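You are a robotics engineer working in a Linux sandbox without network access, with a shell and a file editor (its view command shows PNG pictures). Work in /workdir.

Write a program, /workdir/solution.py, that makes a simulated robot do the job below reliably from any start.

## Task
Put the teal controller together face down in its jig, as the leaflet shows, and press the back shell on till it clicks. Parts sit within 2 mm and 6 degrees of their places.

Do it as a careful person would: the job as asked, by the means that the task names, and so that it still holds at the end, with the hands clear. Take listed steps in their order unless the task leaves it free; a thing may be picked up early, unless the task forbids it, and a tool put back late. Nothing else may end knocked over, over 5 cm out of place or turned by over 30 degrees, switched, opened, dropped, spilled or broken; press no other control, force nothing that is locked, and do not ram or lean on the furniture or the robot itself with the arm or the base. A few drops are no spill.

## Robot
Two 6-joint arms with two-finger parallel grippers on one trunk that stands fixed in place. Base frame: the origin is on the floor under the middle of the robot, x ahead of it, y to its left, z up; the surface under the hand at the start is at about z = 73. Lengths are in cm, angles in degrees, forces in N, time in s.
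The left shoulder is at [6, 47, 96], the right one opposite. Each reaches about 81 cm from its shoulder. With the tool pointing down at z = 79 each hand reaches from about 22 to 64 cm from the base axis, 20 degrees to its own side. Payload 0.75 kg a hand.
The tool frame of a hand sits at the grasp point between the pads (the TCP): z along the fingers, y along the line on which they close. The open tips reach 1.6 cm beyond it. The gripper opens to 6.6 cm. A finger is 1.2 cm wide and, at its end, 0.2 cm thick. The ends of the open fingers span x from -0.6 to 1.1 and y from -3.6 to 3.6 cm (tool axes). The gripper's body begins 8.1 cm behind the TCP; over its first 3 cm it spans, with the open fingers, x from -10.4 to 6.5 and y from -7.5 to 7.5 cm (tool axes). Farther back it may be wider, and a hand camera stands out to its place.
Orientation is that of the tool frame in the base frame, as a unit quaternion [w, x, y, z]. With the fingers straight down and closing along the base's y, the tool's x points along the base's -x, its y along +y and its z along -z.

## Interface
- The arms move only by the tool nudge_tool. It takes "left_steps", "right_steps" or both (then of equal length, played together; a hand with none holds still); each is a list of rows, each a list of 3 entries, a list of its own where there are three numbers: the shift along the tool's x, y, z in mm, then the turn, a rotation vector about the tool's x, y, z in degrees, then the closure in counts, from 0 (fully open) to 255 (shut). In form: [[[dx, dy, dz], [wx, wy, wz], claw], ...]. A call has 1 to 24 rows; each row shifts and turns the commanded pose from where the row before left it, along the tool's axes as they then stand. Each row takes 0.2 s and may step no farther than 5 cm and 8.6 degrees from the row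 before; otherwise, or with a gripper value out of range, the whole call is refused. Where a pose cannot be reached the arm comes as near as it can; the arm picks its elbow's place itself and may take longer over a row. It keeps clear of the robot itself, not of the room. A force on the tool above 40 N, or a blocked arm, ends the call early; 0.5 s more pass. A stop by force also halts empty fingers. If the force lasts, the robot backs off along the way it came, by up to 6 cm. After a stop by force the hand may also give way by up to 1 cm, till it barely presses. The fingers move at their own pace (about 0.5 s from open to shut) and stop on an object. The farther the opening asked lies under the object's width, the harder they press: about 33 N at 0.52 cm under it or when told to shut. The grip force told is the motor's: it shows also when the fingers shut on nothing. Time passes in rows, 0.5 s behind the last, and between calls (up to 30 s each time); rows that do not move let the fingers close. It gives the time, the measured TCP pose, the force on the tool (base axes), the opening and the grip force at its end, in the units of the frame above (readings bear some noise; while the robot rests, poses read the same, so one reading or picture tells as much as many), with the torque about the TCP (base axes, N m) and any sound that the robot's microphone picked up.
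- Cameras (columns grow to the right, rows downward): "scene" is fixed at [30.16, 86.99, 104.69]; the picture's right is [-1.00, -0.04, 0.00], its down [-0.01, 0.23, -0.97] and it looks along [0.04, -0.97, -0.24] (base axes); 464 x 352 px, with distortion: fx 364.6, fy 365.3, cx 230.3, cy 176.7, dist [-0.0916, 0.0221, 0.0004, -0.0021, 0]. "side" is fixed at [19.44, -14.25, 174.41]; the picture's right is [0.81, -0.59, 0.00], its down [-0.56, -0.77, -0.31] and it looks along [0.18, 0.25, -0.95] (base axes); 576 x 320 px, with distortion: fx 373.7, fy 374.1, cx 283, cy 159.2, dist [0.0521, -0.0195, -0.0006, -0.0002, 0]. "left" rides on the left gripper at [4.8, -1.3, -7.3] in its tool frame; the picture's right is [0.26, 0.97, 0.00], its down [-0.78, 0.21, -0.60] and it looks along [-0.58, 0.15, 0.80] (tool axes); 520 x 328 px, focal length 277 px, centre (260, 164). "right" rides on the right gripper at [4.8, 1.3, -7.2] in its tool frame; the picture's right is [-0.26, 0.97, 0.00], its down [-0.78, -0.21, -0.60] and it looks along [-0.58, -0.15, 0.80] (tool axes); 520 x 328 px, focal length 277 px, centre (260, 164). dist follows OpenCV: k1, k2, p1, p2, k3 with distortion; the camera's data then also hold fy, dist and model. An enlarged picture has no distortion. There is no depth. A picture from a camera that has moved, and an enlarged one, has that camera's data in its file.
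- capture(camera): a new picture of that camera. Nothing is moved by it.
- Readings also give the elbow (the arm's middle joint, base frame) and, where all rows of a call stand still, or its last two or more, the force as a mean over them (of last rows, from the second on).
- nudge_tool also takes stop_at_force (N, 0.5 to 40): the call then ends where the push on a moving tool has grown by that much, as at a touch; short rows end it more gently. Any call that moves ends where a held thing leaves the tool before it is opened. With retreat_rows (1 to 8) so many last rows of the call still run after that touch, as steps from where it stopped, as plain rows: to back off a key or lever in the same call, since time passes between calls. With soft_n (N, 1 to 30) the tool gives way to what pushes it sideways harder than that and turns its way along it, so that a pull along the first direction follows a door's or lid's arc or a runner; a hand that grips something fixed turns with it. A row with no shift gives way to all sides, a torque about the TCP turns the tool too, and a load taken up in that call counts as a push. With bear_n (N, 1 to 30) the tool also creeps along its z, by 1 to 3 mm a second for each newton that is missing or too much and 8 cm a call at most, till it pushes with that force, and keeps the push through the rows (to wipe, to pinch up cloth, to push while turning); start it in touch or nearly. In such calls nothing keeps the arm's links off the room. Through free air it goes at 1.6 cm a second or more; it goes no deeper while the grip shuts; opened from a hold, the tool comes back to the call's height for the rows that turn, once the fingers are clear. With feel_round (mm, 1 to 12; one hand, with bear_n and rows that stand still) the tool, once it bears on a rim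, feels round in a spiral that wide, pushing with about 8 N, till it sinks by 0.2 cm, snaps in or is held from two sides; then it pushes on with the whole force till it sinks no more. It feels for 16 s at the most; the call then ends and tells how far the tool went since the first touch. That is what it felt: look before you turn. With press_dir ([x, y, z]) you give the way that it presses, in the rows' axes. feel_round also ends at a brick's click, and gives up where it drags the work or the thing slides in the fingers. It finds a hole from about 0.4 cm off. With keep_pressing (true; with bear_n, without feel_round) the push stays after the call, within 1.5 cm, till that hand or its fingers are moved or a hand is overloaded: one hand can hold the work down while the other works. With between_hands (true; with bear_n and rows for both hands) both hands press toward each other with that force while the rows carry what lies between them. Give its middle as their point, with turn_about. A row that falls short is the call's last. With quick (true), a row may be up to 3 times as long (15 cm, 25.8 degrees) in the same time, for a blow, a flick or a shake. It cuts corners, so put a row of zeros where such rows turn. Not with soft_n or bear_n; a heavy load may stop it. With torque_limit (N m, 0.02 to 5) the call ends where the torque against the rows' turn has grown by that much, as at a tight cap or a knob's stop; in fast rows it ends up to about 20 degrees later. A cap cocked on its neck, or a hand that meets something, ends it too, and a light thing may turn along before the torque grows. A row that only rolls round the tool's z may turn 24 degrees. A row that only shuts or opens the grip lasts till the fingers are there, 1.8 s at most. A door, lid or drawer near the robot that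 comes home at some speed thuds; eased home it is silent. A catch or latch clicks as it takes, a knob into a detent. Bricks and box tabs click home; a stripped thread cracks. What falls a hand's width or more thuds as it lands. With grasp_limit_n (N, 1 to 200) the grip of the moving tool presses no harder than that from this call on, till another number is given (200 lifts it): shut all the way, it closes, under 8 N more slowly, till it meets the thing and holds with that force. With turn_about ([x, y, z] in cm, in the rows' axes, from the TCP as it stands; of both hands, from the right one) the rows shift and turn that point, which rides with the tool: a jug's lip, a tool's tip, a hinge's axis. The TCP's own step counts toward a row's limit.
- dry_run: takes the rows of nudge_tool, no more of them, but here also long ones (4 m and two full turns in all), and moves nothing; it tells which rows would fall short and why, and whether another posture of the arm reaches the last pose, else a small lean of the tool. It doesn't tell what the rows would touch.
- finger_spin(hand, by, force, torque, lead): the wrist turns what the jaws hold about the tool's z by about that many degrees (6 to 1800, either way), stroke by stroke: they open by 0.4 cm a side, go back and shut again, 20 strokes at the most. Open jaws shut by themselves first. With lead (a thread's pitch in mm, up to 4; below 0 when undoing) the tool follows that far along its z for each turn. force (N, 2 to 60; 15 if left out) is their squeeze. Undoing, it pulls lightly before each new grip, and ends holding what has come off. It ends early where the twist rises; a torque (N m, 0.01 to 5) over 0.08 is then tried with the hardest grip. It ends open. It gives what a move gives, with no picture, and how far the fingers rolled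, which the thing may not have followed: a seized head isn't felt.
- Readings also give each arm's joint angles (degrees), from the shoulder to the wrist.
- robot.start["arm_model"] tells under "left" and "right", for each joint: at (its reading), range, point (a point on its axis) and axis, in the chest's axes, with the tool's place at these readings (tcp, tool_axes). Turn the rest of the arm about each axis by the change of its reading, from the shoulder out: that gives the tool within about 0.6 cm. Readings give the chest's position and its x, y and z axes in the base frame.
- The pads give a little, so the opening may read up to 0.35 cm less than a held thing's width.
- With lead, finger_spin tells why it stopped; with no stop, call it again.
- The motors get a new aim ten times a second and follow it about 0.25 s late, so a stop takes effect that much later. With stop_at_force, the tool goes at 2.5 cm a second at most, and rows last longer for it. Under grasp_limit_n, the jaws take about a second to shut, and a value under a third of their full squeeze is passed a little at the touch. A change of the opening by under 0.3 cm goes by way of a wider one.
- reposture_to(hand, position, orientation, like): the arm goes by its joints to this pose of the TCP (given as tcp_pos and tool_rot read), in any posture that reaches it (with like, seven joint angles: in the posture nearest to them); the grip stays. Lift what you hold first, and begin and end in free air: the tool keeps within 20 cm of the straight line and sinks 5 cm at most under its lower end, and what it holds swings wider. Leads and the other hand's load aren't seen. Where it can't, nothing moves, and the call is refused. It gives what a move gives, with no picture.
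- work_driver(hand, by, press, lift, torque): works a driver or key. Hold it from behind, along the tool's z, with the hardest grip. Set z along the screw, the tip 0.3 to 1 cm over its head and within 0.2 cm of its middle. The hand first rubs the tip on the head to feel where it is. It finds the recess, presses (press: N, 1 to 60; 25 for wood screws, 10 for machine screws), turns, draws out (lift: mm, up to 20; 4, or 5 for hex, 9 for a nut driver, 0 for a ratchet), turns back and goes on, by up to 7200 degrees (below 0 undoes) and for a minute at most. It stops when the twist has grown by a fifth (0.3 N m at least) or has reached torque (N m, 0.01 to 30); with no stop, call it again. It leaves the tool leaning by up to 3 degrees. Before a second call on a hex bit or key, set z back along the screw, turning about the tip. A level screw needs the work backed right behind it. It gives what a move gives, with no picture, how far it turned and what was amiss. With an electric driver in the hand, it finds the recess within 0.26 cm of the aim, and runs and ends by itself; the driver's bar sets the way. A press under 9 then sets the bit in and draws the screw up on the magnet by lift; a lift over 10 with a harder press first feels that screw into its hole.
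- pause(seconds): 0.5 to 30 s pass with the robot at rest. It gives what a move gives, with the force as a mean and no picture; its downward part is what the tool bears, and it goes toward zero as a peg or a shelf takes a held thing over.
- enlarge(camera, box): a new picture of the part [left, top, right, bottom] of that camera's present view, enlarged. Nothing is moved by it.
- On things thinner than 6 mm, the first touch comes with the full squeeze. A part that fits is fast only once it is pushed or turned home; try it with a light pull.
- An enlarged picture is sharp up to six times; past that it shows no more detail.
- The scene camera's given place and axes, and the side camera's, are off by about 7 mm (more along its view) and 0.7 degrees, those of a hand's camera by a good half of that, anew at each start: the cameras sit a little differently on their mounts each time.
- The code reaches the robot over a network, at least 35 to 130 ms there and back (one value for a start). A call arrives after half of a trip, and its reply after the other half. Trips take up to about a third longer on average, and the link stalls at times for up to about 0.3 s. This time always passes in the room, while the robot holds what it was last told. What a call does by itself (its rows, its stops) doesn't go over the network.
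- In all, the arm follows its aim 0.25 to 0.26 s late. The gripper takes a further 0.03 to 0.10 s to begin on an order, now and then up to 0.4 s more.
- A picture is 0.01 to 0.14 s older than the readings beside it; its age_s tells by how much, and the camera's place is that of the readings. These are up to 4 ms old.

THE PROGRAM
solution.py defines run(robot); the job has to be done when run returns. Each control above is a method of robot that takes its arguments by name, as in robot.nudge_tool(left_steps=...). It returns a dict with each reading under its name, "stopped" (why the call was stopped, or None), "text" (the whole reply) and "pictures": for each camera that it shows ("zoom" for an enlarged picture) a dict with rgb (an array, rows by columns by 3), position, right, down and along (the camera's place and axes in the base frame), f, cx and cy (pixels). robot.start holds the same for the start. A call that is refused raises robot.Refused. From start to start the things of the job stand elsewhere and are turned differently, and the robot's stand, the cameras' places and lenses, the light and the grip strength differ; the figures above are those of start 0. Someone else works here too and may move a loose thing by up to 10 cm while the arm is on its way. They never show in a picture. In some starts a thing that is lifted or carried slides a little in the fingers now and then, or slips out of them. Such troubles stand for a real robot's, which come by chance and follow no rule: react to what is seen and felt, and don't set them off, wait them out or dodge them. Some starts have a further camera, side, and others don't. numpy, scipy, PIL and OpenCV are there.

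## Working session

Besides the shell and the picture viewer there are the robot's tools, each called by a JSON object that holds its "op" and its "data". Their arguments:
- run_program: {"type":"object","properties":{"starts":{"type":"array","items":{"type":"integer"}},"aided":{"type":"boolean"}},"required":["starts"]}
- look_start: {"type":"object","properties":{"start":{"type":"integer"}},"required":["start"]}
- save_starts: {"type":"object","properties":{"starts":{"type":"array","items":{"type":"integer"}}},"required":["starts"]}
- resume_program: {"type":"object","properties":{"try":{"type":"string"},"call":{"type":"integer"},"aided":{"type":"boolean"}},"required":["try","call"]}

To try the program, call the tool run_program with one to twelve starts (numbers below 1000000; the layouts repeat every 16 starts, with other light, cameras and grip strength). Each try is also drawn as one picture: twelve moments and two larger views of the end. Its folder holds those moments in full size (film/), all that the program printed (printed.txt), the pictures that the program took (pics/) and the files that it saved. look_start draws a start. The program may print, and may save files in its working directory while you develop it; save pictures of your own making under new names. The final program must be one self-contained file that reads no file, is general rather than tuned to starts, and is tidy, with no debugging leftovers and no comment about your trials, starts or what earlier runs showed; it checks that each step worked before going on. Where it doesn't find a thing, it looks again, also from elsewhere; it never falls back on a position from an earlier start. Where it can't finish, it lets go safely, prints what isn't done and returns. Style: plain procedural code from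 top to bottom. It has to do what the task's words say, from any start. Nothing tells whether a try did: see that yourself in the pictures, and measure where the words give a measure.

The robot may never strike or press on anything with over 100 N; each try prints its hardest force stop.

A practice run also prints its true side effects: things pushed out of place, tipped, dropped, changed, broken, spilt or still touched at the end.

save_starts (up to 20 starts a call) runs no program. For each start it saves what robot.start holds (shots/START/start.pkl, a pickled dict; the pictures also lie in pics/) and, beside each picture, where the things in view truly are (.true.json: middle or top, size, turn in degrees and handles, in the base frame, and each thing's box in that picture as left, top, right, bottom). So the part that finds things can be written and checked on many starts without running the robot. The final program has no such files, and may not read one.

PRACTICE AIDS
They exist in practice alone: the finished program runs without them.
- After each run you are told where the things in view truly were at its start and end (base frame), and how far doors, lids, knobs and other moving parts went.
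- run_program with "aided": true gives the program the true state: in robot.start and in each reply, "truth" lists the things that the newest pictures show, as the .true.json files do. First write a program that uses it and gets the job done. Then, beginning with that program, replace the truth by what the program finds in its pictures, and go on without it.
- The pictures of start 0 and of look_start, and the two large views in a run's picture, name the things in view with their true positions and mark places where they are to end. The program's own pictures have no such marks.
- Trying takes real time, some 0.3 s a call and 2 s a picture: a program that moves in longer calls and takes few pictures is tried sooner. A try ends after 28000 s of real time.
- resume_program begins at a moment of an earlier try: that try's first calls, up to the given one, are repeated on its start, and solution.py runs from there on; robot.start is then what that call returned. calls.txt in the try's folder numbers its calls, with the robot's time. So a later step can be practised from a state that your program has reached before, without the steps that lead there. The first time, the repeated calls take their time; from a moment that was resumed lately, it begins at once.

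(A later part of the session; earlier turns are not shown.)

```bash
cd /workdir && grep -v '^   #' runs/050_start155/log.txt | awk '/PLAN yellow/{f=1} f{print; n++} n>22{exit}' | cut -c1-220; grep "JIG GAIN\|DRAGG" runs/050_start155/log.txt | head; ls runs/050_start155/cp*; grep "found yellow\|^ *[0-9.]* c[0-9]* mat" runs/050_start155/log.txt | cut -c1-150
```

```text
 589.9 c343 PLAN yellow 5.0 right lean 40 1.4 None
 593.8 c345 see#77 yellow r r1.5 q 0.38 seen 0.38 paint 0.00 share 1.00 next 0.38 [ 66.64 -13.26  74.19] yaw -94.8 tilt 1.0 err [ 2.43 -8.96] yaw 0.0 tilt(true) 0 z 0.59 0.3s
 593.8 c346 see#78 yellow r r1.5 q 0.42 seen 0.42 paint -0.01 share 1.00 next 0.39 [ 68.06 -12.74  74.08] yaw -7.5 tilt 3.7 err [ 3.83 -8.43] yaw -0.0 tilt(true) 0 z 0.48 0.7s
 596.8 c348 candidate yellow [63.88 -4.88 73.6 ]
 596.8 c349 see#79 yellow r r1.5 q 0.83 seen 0.79 paint 1.00 share 1.00 next 0.82 [63.98 -4.42 73.1 ] yaw 2.9 tilt 2.9 err [-0.23 -0.15] yaw 0.0 tilt(true) 0 z -0.50 0.2s
 596.8 c350 see#80 yellow r r1.5 q 0.83 seen 0.79 paint 1.00 share 1.00 next 0.83 [63.98 -4.4  73.09] yaw 9.9 tilt 3.1 err [-0.24 -0.13] yaw -0.0 tilt(true) 0 z -0.51 0.6s
 596.8 c350 PLAN yellow inf left lean -50 1.4 None
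 596.8 c350 SHOVE yellow inf None inf
 602.5 c352 candidate yellow [63.95 -4.78 73.6 ]
 602.5 c353 see#81 yellow r r1.5 q 0.91 seen 0.82 paint 1.00 share 1.00 next 0.91 [63.94 -4.7  73.38] yaw 5.9 tilt 1.7 err [-0.27 -0.42] yaw 0.0 tilt(true) 0 z -0.22 0.2s
 602.5 c353 PLAN yellow inf left lean -50 1.4 None
 602.5 c353 SHOVE yellow inf None inf
 606.6 c355 candidate yellow [63.92 -4.73 73.6 ]
 606.6 c356 see#82 yellow r r1.5 q 0.90 seen 0.81 paint 1.00 share 1.00 next 0.90 [63.98 -4.66 73.36] yaw 1.0 tilt 2.2 err [-0.23 -0.38] yaw -0.0 tilt(true) 0 z -0.24 0.2s
 606.6 c356 PLAN yellow inf left lean -50 1.4 None
 606.6 c356 SHOVE yellow inf None inf
 611.0 c358 candidate yellow [63.95 -4.85 73.6 ]
 611.0 c359 see#83 yellow r r1.5 q 0.90 seen 0.81 paint 1.00 share 1.00 next 0.90 [63.96 -4.68 73.36] yaw 8.7 tilt 1.9 err [-0.25 -0.4 ] yaw -0.0 tilt(true) 0 z -0.24 0.2s
 611.0 c359 PLAN yellow inf left lean -50 1.4 None
 611.0 c359 SHOVE yellow inf None inf
 615.2 c361 candidate yellow [63.93 -4.87 73.6 ]
 615.2 c362 see#84 yellow r r1.5 q 0.90 seen 0.81 paint 1.00 share 1.00 next 0.89 [63.98 -4.68 73.37] yaw 3.7 tilt 2.3 err [-0.23 -0.4 ] yaw -0.0 tilt(true) 0 z -0.23 0.2s
 615.2 c362 PLAN yellow inf left lean -50 1.4 None
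 189.2 c74 JIG GAIN 25.2918016443648 [ 2.02 -2.98  0.    0.    0.   -6.  ] 7.342017246743229
 232.3 c92 DRAGGED [-0.28  0.24  0.02  0.1   0.24  0.02]
 232.3 c92 JIG GAIN 0.8565090809740941 [ 0.28 -0.24  0.    0.    0.   -0.02] 5.629207415196486
 277.4 c116 JIG GAIN 0.8565090809740941 [ 0.28 -0.24  0.    0.    0.   -0.02] 5.629207415196486
runs/050_start155/cp141.pkl
runs/050_start155/cp156.pkl
runs/050_start155/cp172.pkl
runs/050_start155/cp186.pkl
runs/050_start155/cp203.pkl
runs/050_start155/cp219.pkl
runs/050_start155/cp261.pkl
runs/050_start155/cp280.pkl
runs/050_start155/cp326.pkl
runs/050_start155/cp343.pkl
runs/050_start155/cp74.pkl
  41.4 c30 mat [53.2 -5.2] -88.0 [53.0, -6.0, 73.7] [array([1.  , 0.97, 1.03], dtype=float32), array([0.94, 0.97, 1.1 ], dtype=float32)] 1.0s
 189.2 c74 mat [52.8 -6.4] -91.0 [53.0, -6.0, 73.7] [array([1.  , 0.97, 1.03], dtype=float32), array([0.94, 0.97, 1.1 ], dtype=float32)] 2.3s
 189.2 c74 found yellow [ 66.6 -13.2  73.6] -90 err [-0.3 -0.4] yaw 0.0 tilt(true) 0 z 0.00
```

```bash
cd /workdir && grep -v '^   #' runs/050_start154/log.txt | awk '/PLAN back/{f=1} f{print}' | grep -v "see#\|settled\|jig change" | cut -c1-150 | head -150
```

```text
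1119.8 c738 PLAN back 0.0 right lean 15 5.8 None
1138.3 c754 shut 5.71 19.0 grip error [ 0.05  0.   -0.09 -0.6   0.27  0.22]
1139.5 c756 held change [ 0.05 -0.02 -0.   -0.66  0.18 -0.07] opening 5.71
1146.7 c759 held change [ 0.1  -0.01  0.   -0.58  0.76 -0.06] opening 5.71
1150.2 c761 CHECKPOINT over back
1153.3 c764 above [-0.28  0.33  0.62 -2.26 -1.21 -0.09] [-1.  1.]
1154.3 c765 sunk [-0.19  0.17  0.14 -2.77 -1.47 -0.08] [-5.7 -3.3  2.8]
1156.2 c766 stroke [-0.01 -0.11 -0.04 -3.2  -1.31 -0.24] [9.2 7.  3.1]
1158.0 c767 stroke [ 0.14 -0.28 -0.08 -3.42 -1.82  0.2 ] [8.4 7.7 6.1]
1159.9 c768 stroke [ 0.18 -0.5  -0.17 -2.77 -1.72  0.23] [4.4 4.5 6.1]
1161.7 c769 stroke [ 0.19 -0.51 -0.24 -2.   -1.28  0.35] [2.7 2.7 4.6]
1163.6 c770 stroke [ 0.19 -0.53 -0.25 -1.23 -0.86  0.34] [7.  6.4 5.7]
1165.4 c771 stroke [-0.08 -0.33 -0.22 -0.47 -0.31  0.39] [-12.1  -8.8   8.2]
1167.3 c772 stroke [-0.03 -0.38 -0.27 -0.78 -0.31 -0.07] [ 5.9  6.1 13.3]
1174.1 c778 SEATED back [-0.42 -0.04  0.   -1.56  0.79  0.05] -0.07 [75.8, 77.5] 0
1178.6 c781 SEATED back [-0.49 -0.01  0.    0.31  0.04 -0.28] 0.02 [75.8, 77.5] 0
1178.6 c781 PLAN back 0.1 right lean 20 5.8 None
1189.7 c790 shut 5.74 19.3 grip error [-0.04  0.   -0.02 -0.78 -0.33  0.45]
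1191.2 c792 held change [ 0.01 -0.02  0.    0.16  0.21 -0.09] opening 5.74
1193.4 c793 CHECKPOINT over back
1204.9 c806 above [-0.31  0.15  0.46 -2.75 -1.21 -0.19] [-1.  1.]
1206.3 c807 sunk [-0.32  0.13  0.34 -2.58 -1.3  -0.26] [-4.   1.   2.8]
1208.2 c808 stroke [-0.14 -0.06  0.33 -2.54 -1.22 -0.03] [6.8 6.8 5.1]
1210.0 c809 stroke [ 0.04 -0.2   0.34 -3.2  -1.69  0.01] [5.6 6.6 8. ]
1211.9 c810 stroke [ 0.05 -0.2   0.32 -2.36 -1.36  0.1 ] [10.5  9.   9.8]
1213.8 c811 stroke [ 0.07 -0.23  0.36 -1.44 -0.92  0.25] [4.  6.3 7.3]
1215.6 c812 stroke [ 0.09 -0.23  0.36 -0.6  -0.48  0.28] [4.6 6.1 9. ]
1217.4 c813 stroke [-0.13 -0.08 -0.07  0.41 -0.14  0.16] [-7.9 -3.5  5.9]
1219.3 c814 stroke [-0.13 -0.15 -0.1   0.29 -0.3   0.54] [ 0.3  2.5 13.5]
1228.2 c820 SEATED back [-0.22  0.32 -0.   -3.39 -0.89  0.53] 0.17 [75.3, 78.1] 7
1232.8 c823 SEATED back [-0.22  0.13  0.    4.12  0.47  2.17] 0.23 [75.3, 78.1] 7
1232.8 c823 CHECKPOINT done back
1241.0 c828 PRESS 6.0 [-0.07  0.06  0.16] [ 8.   6.1 13.8]
1242.7 c829 PRESS 14.0 [-0.16  0.03  0.14] [ 2.1  2.3 22.7]
1243.9 c830 PRESS 20 [-0.18  0.04  0.11] [11.3  9.4 31. ]
1246.9 c831 PRESS 0 [-0.17  0.08  0.22] [5.2 3.4 3.5]
1254.6 c837 PRESS 6.0 [-0.28 -0.01  0.19] [ 6.4  5.2 11.7]
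1256.1 c838 PRESS 14.0 [-0.32 -0.05  0.16] [-2.2 -1.4 20.4]
1257.3 c839 PRESS 20 [-0.32 -0.07  0.11] [ 2.2  2.6 30. ]
1260.1 c840 PRESS 0 [-0.36 -0.07  0.21] [6.  5.2 3.2]
1268.7 c846 PRESS 6.0 [-0.01 -0.15  0.06] [-2.1 -0.6  9.5]
1270.4 c847 PRESS 14.0 [-0.02 -0.22  0.02] [ 7.6  6.2 20.5]
1271.8 c848 PRESS 20 [-0.06 -0.3  -0.01] [ 4.5  6.7 27.7]
1275.0 c849 PRESS 0 [-0.02 -0.29  0.14] [-4.1 -3.2  0.9]
1277.0 c850 PLAN back 0.2 right lean 10 5.8 None
1290.3 c863 shut 5.71 17.3 grip error [ 0.02  0.   -0.08 -0.82 -0.68  0.21]
1291.9 c865 held change [ 0.02 -0.01 -0.    0.59  0.34  0.49] opening 5.71
1294.7 c866 CHECKPOINT over back
1299.5 c871 above [-0.3   0.29  0.76 -2.45 -1.33  0.04] [-1.  1.]
1301.0 c872 sunk [-0.24  0.1   0.17 -3.02 -1.46  0.01] [-9.  -5.7  2.9]
1302.8 c873 stroke [-0.01 -0.1   0.02 -3.14 -1.31 -0.26] [15.8 11.1  7.5]
1304.7 c874 stroke [ 0.14 -0.21  0.02 -3.21 -1.72  0.33] [14.3 10.5  6.1]
1306.5 c875 stroke [ 0.16 -0.23  0.02 -2.46 -1.43  0.33] [8.4 7.  8. ]
1308.4 c876 stroke [ 0.13 -0.45 -0.07 -1.55 -1.17  0.49] [8.8 6.3 7.1]
1310.2 c877 stroke [ 0.17 -0.49 -0.13 -0.73 -0.75  0.58] [3.3 4.3 6.1]
1312.0 c878 stroke [-0.12 -0.24 -0.17 -0.02 -0.02  0.51] [-5.8 -5.6 13.9]
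1313.9 c879 stroke [-0.09 -0.27 -0.17 -0.23 -0.13  0.62] [ 1.4  1.8 15.3]
1320.9 c885 SEATED back [-0.45 -0.03 -0.    6.65  2.2   0.26] 0.25 [75.8, 77.5] 0
1325.8 c888 SEATED back [-0.54  0.09 -0.    1.37 -0.44  0.24] 0.03 [75.8, 77.5] 0
1325.8 c888 PLAN back 0.3 right lean 25 5.8 None
1335.8 c897 shut 5.74 18.6 grip error [-0.    0.    0.03 -0.52  0.04  0.28]
1337.0 c899 held change [ 0.07 -0.01  0.    0.19  1.1  -0.38] opening 5.74
1339.2 c900 CHECKPOINT over back
1354.2 c917 above [-0.42  0.19  0.71 -2.29 -1.26  0.19] [-1.  1.]
1355.4 c918 sunk [-0.3   0.19  0.34 -2.62 -1.36 -0.12] [-4.8 -1.5  1.3]
1357.2 c919 stroke [-0.21  0.04  0.32 -2.76 -0.82  0.08] [7.5 7.8 4.4]
1359.1 c920 stroke [-0.16  0.01  0.32 -2.58 -1.17  0.07] [5.1 7.3 5.4]
1361.0 c921 stroke [-0.11 -0.    0.34 -1.87 -0.75 -0.06] [5.6 9.  7. ]
1362.8 c922 stroke [-0.02 -0.04  0.36 -1.21 -0.51  0.09] [2.  5.1 5.4]
1364.7 c923 stroke [-0.01 -0.03  0.34 -0.53 -0.08  0.23] [3.7 6.8 8.6]
1366.5 c924 stroke [-0.26  0.12 -0.05  0.37  0.26 -0.23] [-2.4 -0.5  9.6]
1368.4 c925 stroke [-0.16  0.03 -0.07  0.32 -0.1   0.2 ] [-1.9  3.  10. ]
1376.2 c931 SEATED back [-0.23  0.43 -0.   -2.88  0.18  2.61] 0.21 [75.4, 78.0] 6
1380.9 c934 SEATED back [-0.25  0.29 -0.    4.67  0.81  3.94] 0.19 [75.4, 78.0] 6
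1380.9 c934 PLAN back 0.7 right lean 20 5.8 None
1392.7 c945 shut 5.71 17.8 grip error [-0.04  0.    0.19 -1.   -0.61  0.51]
1393.9 c947 held change [-0.19  0.04  0.07  3.93  0.03 -0.29] opening 5.71
1396.5 c948 CHECKPOINT over back
1405.5 c958 above [-0.26  0.39  0.65 -2.36 -1.14  0.  ] [-1.  1.]
1406.7 c959 sunk [-0.24  0.46  0.47 -2.2  -1.09 -0.05] [-2.1 -1.8  5.3]
1408.6 c960 stroke [-0.03  0.18  0.35 -2.28 -0.97  0.23] [10.2  8.4  7.1]
1410.5 c961 stroke [ 0.12  0.02  0.37 -2.45 -1.45  0.64] [2.8 4.2 6.5]
1412.3 c962 stroke [ 0.13  0.01  0.34 -1.7  -1.02  0.61] [2.8 4.5 6. ]
1414.2 c963 stroke [ 0.14 -0.    0.28 -0.68 -0.5   0.64] [6.2 6.1 5.9]
1416.0 c964 stroke [ 0.14 -0.    0.26  0.04 -0.06  0.66] [14.6 10.2  7.9]
1417.8 c965 stroke [-0.07  0.17  0.26  1.02  0.4   0.14] [-4.  -3.8 11.6]
1419.7 c966 stroke [0.   0.08 0.22 0.27 0.26 0.02] [-2.1 -0.7 15.6]
1427.7 c972 SEATED back [-0.12 -0.03 -0.    3.02 -0.18  0.01] 0.29 [76.0, 77.8] 1
1436.0 c977 PRESS 6.0 [0.06 0.02 0.26] [ 0.9  1.  13.1]
1437.5 c978 PRESS 14.0 [ 0.04 -0.04  0.2 ] [-1.4  0.9 20.8]
1438.9 c979 DEVIATE right aim [ 36.66  57.94  55.76   5.11  68.15 152.6 ] q [ 36.98  54.42  53.89   5.59  67.79 152.62] []
1438.9 c979 PRESS 20 [-0.   -0.08  0.16] [ 0.6  2.6 29.4]
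1442.0 c980 PRESS 0 [ 0.03 -0.08  0.27] [ 1.2 -0.1  3.1]
1449.6 c986 PRESS 6.0 [-0.05 -0.06  0.17] [-0.4 -0.7 11.1]
1451.1 c987 PRESS 14.0 [-0.06 -0.04  0.12] [ 7.4  5.3 21.7]
1452.3 c988 PRESS 20 [-0.1  -0.08  0.1 ] [-0.4  0.7 28. ]
1455.2 c989 PRESS 0 [-0.1  -0.12  0.2 ] [2.8 1.6 1.9]
1458.6 c991 RESYNC [0.   0.   0.   0.   0.31 0.  ]
1463.3 c995 PRESS 6.0 [0.15 0.07 0.32] [ 8.7  7.6 12.6]
1464.9 c996 PRESS 14.0 [ 0.03 -0.05  0.28] [-1.1 -0.1 19.3]
1466.4 c997 PRESS 20 [ 0.   -0.06  0.24] [13.2 12.1 27.9]
1469.6 c998 PRESS 0 [-0.02 -0.01  0.35] [6.7 5.6 1.8]
1471.5 c999 PLAN back 0.4 right lean 15 5.8 None
1480.1 c1007 shut 5.71 19.6 grip error [-0.04  0.   -0.07 -1.18 -0.49  0.37]
1481.5 c1009 held change [ 0.01 -0.03  0.06  0.55  0.96 -0.18] opening 5.71
1483.9 c1010 CHECKPOINT over back
1487.7 c1014 above [-0.24  0.36  0.67 -2.16 -1.14  0.  ] [-1.  1.]
1489.2 c1015 sunk [-0.19  0.32  0.2  -2.43 -1.24 -0.28] [-7.8 -5.2  3.9]
1491.0 c1016 stroke [ 0.11 -0.35 -0.07 -3.23 -1.77  0.01] [7.2 5.5 7. ]
1492.9 c1017 stroke [ 0.18 -0.43 -0.08 -3.25 -2.1   0.19] [6.8 6.3 5.8]
1494.8 c1018 SOUND heard: snap
1494.8 c1018 stroke [ 0.16 -0.41 -0.11 -2.27 -1.77  0.27] [3.6 3.9 3. ]
1501.8 c1024 SEATED back [ 0.06  0.01  0.   -0.66 -0.22  0.15] 0.09 [75.8, 77.5] 0
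1510.4 c1028 SEATED back [ 0.05  0.02 -0.    1.03 -0.6   0.25] 0.03 [75.8, 77.5] 0
1519.3 c1033 PRESS 6.0 [ 0.09 -0.1   0.17] [ 2.3  2.7 11.5]
1520.7 c1034 PRESS 14.0 [ 0.07 -0.13  0.15] [ 3.   3.9 19.6]
1522.0 c1035 PRESS 20 [ 0.02 -0.14  0.14] [ 4.9  4.2 25.2]
1525.0 c1036 PRESS 0 [ 0.04 -0.07  0.2 ] [7.4 5.5 2.3]
1526.8 c1037 AWAY [ 1.95 -4.38  0.04  0.02  0.4  -9.88]
1539.0 c1047 STOPPED stopped in row 1 (right hand): the force on the tool passed its limit at 40 N (the readings are from after the stop); the command
1539.0 c1047 AWAY [ 1.56 -3.34 -0.29 -1.5  -0.97 -7.02]
1547.7 c1050 CRASH Traceback (most recent call last):
  File "/workdir/harness.py", line 83, in run
    try: (experiment if 'experiment' in globals() else _run)(robot)
         ~~~~~~~~~~~~~~~~~~~~~~~~~~~~~~~~~~~~~~~~~~~~~~~~~~~^^^^^^^
  File "/workdir/src/g_run.py", line 158, in run
    clear_hands(robot)
    ~~~~~~~~~~~^^^^^^^
  File "/workdir/src/g_run.py", line 146, in clear_hands
    park(robot, hand)
    ~~~~^^^^^^^^^^^^^
  File "/workdir/src/d_plan.py", line 353, in park
    travel(robot, hand, spot)
    ~~~~~~^^^^^^^^^^^^^^^^^^^
  File "/workdir/src/d_plan.py", line 342, in travel
    follow(robot, hand, max(ways, key=lambda way: way[0])[1], 3.0, claw)
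    ~~~~~~^^^^^^^^^^^^^^^^^^^^^^^^^^^^^^^^^^^^^^^^^^^^^^^^^^^^^^^^^^^^^^
  File "/workdir/harness.py", line 69, in follow
    return _follow(robot,hand,path,*a,**k)
  File "/workdir/src/d_plan.py", line 296, in follow
    send(robot, hand, aims, pace, claw)
    ~~~~^^^^^^^^^^^^^^^^^^^^^^^^^^^^^^^
  File "/workdir/src/a_motion.py", line 194, in send
    reply = robot.nudge_tool(**{hand + "_steps": rows}, **options)
  File "/workdir/harness.py", line 18, in g
    if STATE['calls']==1050: raise RuntimeError('dev cap')
                             ^^^^^^^^^^^^^^^^^^^^^^^^^^^^^
RuntimeError: dev cap

1547.7 c1050 END
```

```bash
cd /workdir && cat > hk2.py <<'E'
import glob,re,numpy as np,sys
np.set_printoptions(precision=2,suppress=True,linewidth=200,sign=' ',floatmode='fixed')
def vec(s): return [np.array(x.replace(',',' ').split(),float) for x in re.findall(r'\[([^\]]*)\]',s)]
rows=[]
for d in sorted(sum([glob.glob('runs/%s*/log.txt'%a) for a in sys.argv[1:]],[])):
    cur=None;n=0
    for l in open(d):
        w=l.split()
        if len(w)<4 or w[0]=='#': continue
        if w[2]=='PLAN': hand,lean=w[5][0],w[7] if len(w)>7 else ''
        if w[2]=='above':
            v=vec(l); far=v[1]; n+=1; cur=dict(d=d[5:17],n=n,far=far,above=v[0][:3]*np.r_[far,1],st=[],snap=None,seat=[],h=hand+lean); rows.append(cur)
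        if cur is None: continue
        if w[2]=='sunk': cur['sunk']=vec(l)[0][:3]*np.r_[far,1]
        if w[2]=='stroke': cur['st'].append(vec(l)[0][:3]*np.r_[far,1])
        if w[2]=='SOUND' and 'snap' in l and cur['snap'] is None: cur['snap']=len(cur['st'])+1
        if w[2]=='SEATED' and w[3]=='back': cur['seat'].append((vec(l)[0][:2]*far,w[-1],vec(l)[1]))
for r in rows:
    s=r['seat'][-1] if r['seat'] else ('','','')
    print('%-13s%d %s'%(r['d'],r['n'],r['h']),r['far'].astype(int),'ab',r['above'],'sunk',r['sunk'],'st1',r['st'][0],'st2',r['st'][min(1,len(r['st'])-1)],'SNAP%s'%r['snap'] if r['snap'] else 'FAIL %s tilt %s %s'%s)
E
python3 hk2.py 045 046 050
```

```text
045_start81/ 1 l-15 [ 1  1] ab [ 0.29  0.48  0.67] sunk [ 0.24  0.45  0.30] st1 [-0.14 -0.20 -0.01] st2 [-0.14 -0.20 -0.01] SNAP1
045_start82/ 1 r20 [-1  1] ab [ 0.36  0.42  0.53] sunk [ 0.39  0.44  0.32] st1 [ 0.14 -0.12  0.23] st2 [ 0.05 -0.22  0.21] FAIL [ 0.54 -0.01] tilt 0 [ 75.80  77.50]
045_start82/ 2 r20 [-1  1] ab [ 0.39  0.36  0.54] sunk [ 0.36  0.32  0.24] st1 [ 0.02 -0.09  0.13] st2 [-0.09 -0.21  0.09] FAIL [ 0.43 -0.01] tilt 0 [ 75.80  77.50]
045_start82/ 3 r25 [-1  1] ab [ 0.40  0.42  0.60] sunk [ 0.42  0.31  0.26] st1 [ 0.08 -0.21  0.10] st2 [-0.01 -0.30  0.06] FAIL [ 0.40 -0.09] tilt 0 [ 75.80  77.50]
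045_start82/ 4 r15 [-1  1] ab [ 0.32  0.47  0.52] sunk [ 0.19  0.29 -0.05] st1 [-0.08 -0.02 -0.09] st2 [-0.32 -0.33 -0.12] SNAP4
045_start83/ 1 r20 [-1  1] ab [ 0.34  0.48  0.69] sunk [ 0.34  0.35  0.35] st1 [-0.26 -0.14  0.06] st2 [-0.36 -0.20  0.04] SNAP6
045_start86/ 1 l30 [-1 -1] ab [ 0.32  0.28  0.52] sunk [ 0.27  0.29  0.18] st1 [-0.18 -0.25 -0.06] st2 [-0.20 -0.26 -0.08] SNAP3
045_start88/ 1 r20 [-1  1] ab [ 0.38  0.25  0.57] sunk [ 0.35  0.28  0.41] st1 [-0.03 -0.25  0.20] st2 [-0.33 -0.26  0.20] FAIL [-0.27 -0.23] tilt 3 [ 75.80  77.80]
045_start88/ 2 r25 [-1  1] ab [ 0.44  0.36  0.54] sunk [ 0.38  0.31  0.34] st1 [-0.15  0.08  0.32] st2 [-0.66 -0.01  0.32] FAIL [-0.41  0.01] tilt 0 [ 75.80  77.50]
045_start88/ 3 r30 [-1  1] ab [ 0.39  0.40  0.59] sunk [ 0.42  0.29  0.25] st1 [-0.05 -0.20  0.18] st2 [-0.15 -0.28  0.11] SNAP2
045_start91/ 1 r20 [-1  1] ab [ 0.28  0.40  0.62] sunk [ 0.19  0.28  0.09] st1 [ 0.07 -0.10 -0.10] st2 [ 0.07 -0.10 -0.10] SNAP1
045_start92/ 1 r25 [-1  1] ab [ 0.35  0.42  0.57] sunk [ 0.35  0.35  0.21] st1 [-0.23 -0.23 -0.04] st2 [-0.60 -0.25 -0.09] FAIL [-0.34 -0.07] tilt 0 [ 75.80  77.50]
045_start92/ 2 l15 [-1 -1] ab [ 0.36  0.34  0.54] sunk [ 0.30  0.24  0.07] st1 [-0.09 -0.19 -0.01] st2 [-0.14 -0.29 -0.01] SNAP4
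045_start93/ 1 r15 [-1  1] ab [ 0.36  0.37  0.58] sunk [ 0.41  0.45  0.32] st1 [ 0.24  0.13  0.18] st2 [-0.06 -0.30  0.15] FAIL [ 0.54 -0.02] tilt 0 [ 75.80  77.50]
045_start93/ 2 r20 [-1  1] ab [ 0.29  0.44  0.56] sunk [ 0.30  0.38  0.25] st1 [-0.03  0.09  0.18] st2 [-0.29 -0.08  0.13] SNAP3
045_start94/ 1 r30 [-1  1] ab [ 0.26  0.62  0.73] sunk [ 0.27  0.65  0.71] st1 [ 0.11  0.38  0.76] st2 [-0.02  0.33  0.75] FAIL [-0.27 -0.32] tilt 7 [ 75.40  78.20]
045_start94/ 2 r35 [-1  1] ab [ 0.39  0.43  0.82] sunk [ 0.44  0.47  0.76] st1 [ 0.02  0.23  0.71] st2 [-0.35  0.26  0.66] SNAP4
045_start95/ 1 r40 [-1  1] ab [ 0.62  0.32  0.83] sunk [ 0.66  0.34  0.83] st1 [ 0.40  0.15  0.82] st2 [ 0.35  0.16  0.78] FAIL [-0.26  0.51] tilt 7 [ 75.40  78.20]
045_start95/ 2 l45 [-1 -1] ab [ 0.36  0.41  0.72] sunk [ 0.23  0.27  0.22] st1 [-0.13 -0.20  0.06] st2 [-0.15 -0.22  0.06] FAIL [ 0.71  0.08] tilt 3 [ 75.80  77.80]
045_start95/ 3 l40 [-1 -1] ab [ 0.34  0.40  0.64] sunk [ 0.25  0.29  0.15] st1 [-0.06 -0.19  0.14] st2 [-0.14 -0.27  0.14] SNAP4
045_start99/ 1 r25 [-1  1] ab [ 0.42  0.29  0.55] sunk [ 0.29  0.21  0.05] st1 [-0.22  0.04 -0.08] st2 [-0.39 -0.13 -0.08] SNAP4
046_start128 1 r30 [-1  1] ab [ 0.18  0.39  0.58] sunk [ 0.13  0.25  0.21] st1 [-0.25 -0.14 -0.05] st2 [-0.25 -0.14 -0.05] SNAP1
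046_start130 1 r20 [-1  1] ab [ 0.28  0.37  0.68] sunk [ 0.19  0.14 -0.00] st1 [-0.21 -0.19 -0.26] st2 [-0.21 -0.19 -0.26] SNAP1
046_start131 1 r20 [-1  1] ab [ 0.23  0.40  0.68] sunk [ 0.16  0.29  0.30] st1 [-0.17 -0.14  0.09] st2 [-0.34 -0.19  0.08] SNAP6
046_start132 1 r15 [-1  1] ab [ 0.23  0.44  0.58] sunk [ 0.14  0.31  0.12] st1 [-0.25 -0.19 -0.12] st2 [-0.33 -0.22 -0.09] SNAP4
046_start133 1 r15 [-1  1] ab [ 0.28  0.44  0.75] sunk [ 0.15  0.31  0.31] st1 [-0.15  0.01  0.07] st2 [-0.15  0.01  0.07] SNAP1
046_start135 1 r15 [-1  1] ab [ 0.28  0.42  0.75] sunk [ 0.19  0.21  0.12] st1 [ 0.04 -0.01  0.01] st2 [-0.12 -0.17 -0.00] SNAP4
046_start137 1 r15 [-1  1] ab [ 0.23  0.25  0.60] sunk [ 0.21  0.25  0.33] st1 [-0.18  0.10  0.22] st2 [-0.27 -0.03  0.22] SNAP3
046_start138 1 r15 [-1  1] ab [ 0.23  0.38  0.72] sunk [ 0.29  0.37  0.44] st1 [-0.00  0.13  0.28] st2 [-0.15 -0.02  0.28] SNAP3
046_start142 1 r25 [-1  1] ab [ 0.28  0.25  0.66] sunk [ 0.23  0.15  0.24] st1 [-0.24 -0.17  0.11] st2 [-0.33 -0.23  0.12] SNAP6
046_start67/ 1 r20 [-1  1] ab [ 0.30  0.36  0.66] sunk [ 0.24  0.22  0.10] st1 [-0.03  0.03  0.08] st2 [-0.24 -0.22  0.04] SNAP4
050_start135 1 r15 [-1  1] ab [ 0.25  0.26  0.57] sunk [ 0.29  0.25  0.31] st1 [ 0.04  0.05  0.22] st2 [-0.05 -0.03  0.25] SNAP3
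050_start145 1 l-15 [ 1  1] ab [ 0.28  0.44  0.79] sunk [ 0.22  0.24  0.18] st1 [ 0.00 -0.09 -0.09] st2 [ 0.00 -0.09 -0.09] SNAP1
050_start146 1 r20 [-1  1] ab [ 0.31  0.29  0.56] sunk [ 0.14  0.14  0.08] st1 [-0.14 -0.04 -0.10] st2 [-0.45 -0.42 -0.12] SNAP4
050_start147 1 r25 [-1  1] ab [ 0.27  0.41  0.69] sunk [ 0.15  0.24  0.35] st1 [-0.13 -0.04  0.10] st2 [-0.13 -0.04  0.10] SNAP1
050_start150 1 l25 [-1 -1] ab [ 0.29  0.44  0.70] sunk [ 0.20  0.33  0.12] st1 [-0.07  0.06  0.00] st2 [-0.29 -0.15  0.01] SNAP5
050_start152 1 r25 [-1  1] ab [ 0.22  0.35  0.52] sunk [ 0.12  0.21  0.08] st1 [-0.22 -0.14 -0.03] st2 [-0.22 -0.14 -0.03] SNAP1
050_start154 1 r15 [-1  1] ab [ 0.28  0.33  0.62] sunk [ 0.19  0.17  0.14] st1 [ 0.01 -0.11 -0.04] st2 [-0.14 -0.28 -0.08] FAIL [ 0.49 -0.01] tilt 0 [ 75.80  77.50]
050_start154 2 r20 [-1  1] ab [ 0.31  0.15  0.46] sunk [ 0.32  0.13  0.34] st1 [ 0.14 -0.06  0.33] st2 [-0.04 -0.20  0.34] FAIL [ 0.22  0.13] tilt 7 [ 75.30  78.10]
050_start154 3 r10 [-1  1] ab [ 0.30  0.29  0.76] sunk [ 0.24  0.10  0.17] st1 [ 0.01 -0.10  0.02] st2 [-0.14 -0.21  0.02] FAIL [ 0.54  0.09] tilt 0 [ 75.80  77.50]
050_start154 4 r25 [-1  1] ab [ 0.42  0.19  0.71] sunk [ 0.30  0.19  0.34] st1 [ 0.21  0.04  0.32] st2 [ 0.16  0.01  0.32] FAIL [ 0.25  0.29] tilt 6 [ 75.40  78.00]
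050_start154 5 r20 [-1  1] ab [ 0.26  0.39  0.65] sunk [ 0.24  0.46  0.47] st1 [ 0.03  0.18  0.35] st2 [-0.12  0.02  0.37] FAIL [ 0.12 -0.03] tilt 1 [ 76.00  77.80]
050_start154 6 r15 [-1  1] ab [ 0.24  0.36  0.67] sunk [ 0.19  0.32  0.20] st1 [-0.11 -0.35 -0.07] st2 [-0.18 -0.43 -0.08] SNAP3
050_start156 1 r25 [-1  1] ab [ 0.38  0.32  0.65] sunk [ 0.34  0.28  0.14] st1 [ 0.09 -0.25  0.07] st2 [-0.13 -0.43  0.01] FAIL [ 0.40 -0.06] tilt 0 [ 75.80  77.50]
050_start156 2 l15 [-1 -1] ab [ 0.24  0.33  0.59] sunk [ 0.19  0.24  0.13] st1 [-0.17 -0.20  0.04] st2 [-0.21 -0.22  0.04] SNAP5
050_start157 1 r15 [-1  1] ab [ 0.26  0.27  0.55] sunk [ 0.26  0.33  0.19] st1 [-0.15  0.03  0.11] st2 [-0.27 -0.09  0.10] SNAP4
050_start158 1 r30 [-1  1] ab [ 0.31  0.32  0.71] sunk [ 0.27  0.27  0.45] st1 [-0.62 -0.11 -0.02] st2 [-0.64 -0.13 -0.05] FAIL [-0.27 -0.09] tilt 1 [ 75.80  77.80]
050_start158 2 r35 [-1  1] ab [ 0.19  0.32  0.68] sunk [ 0.18  0.31  0.61] st1 [-0.13 -0.02  0.00] st2 [-0.29 -0.13  0.00] FAIL [-0.35  0.00] tilt 0 [ 75.80  77.50]
050_start158 3 r25 [-1  1] ab [ 0.22  0.37  0.58] sunk [ 0.23  0.34  0.25] st1 [-0.09 -0.17  0.04] st2 [-0.09 -0.17  0.04] SNAP1
050_start159 1 r25 [-1  1] ab [ 0.36  0.39  0.73] sunk [ 0.29  0.34  0.22] st1 [-0.20 -0.01 -0.03] st2 [-0.20 -0.01 -0.03] SNAP1
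```

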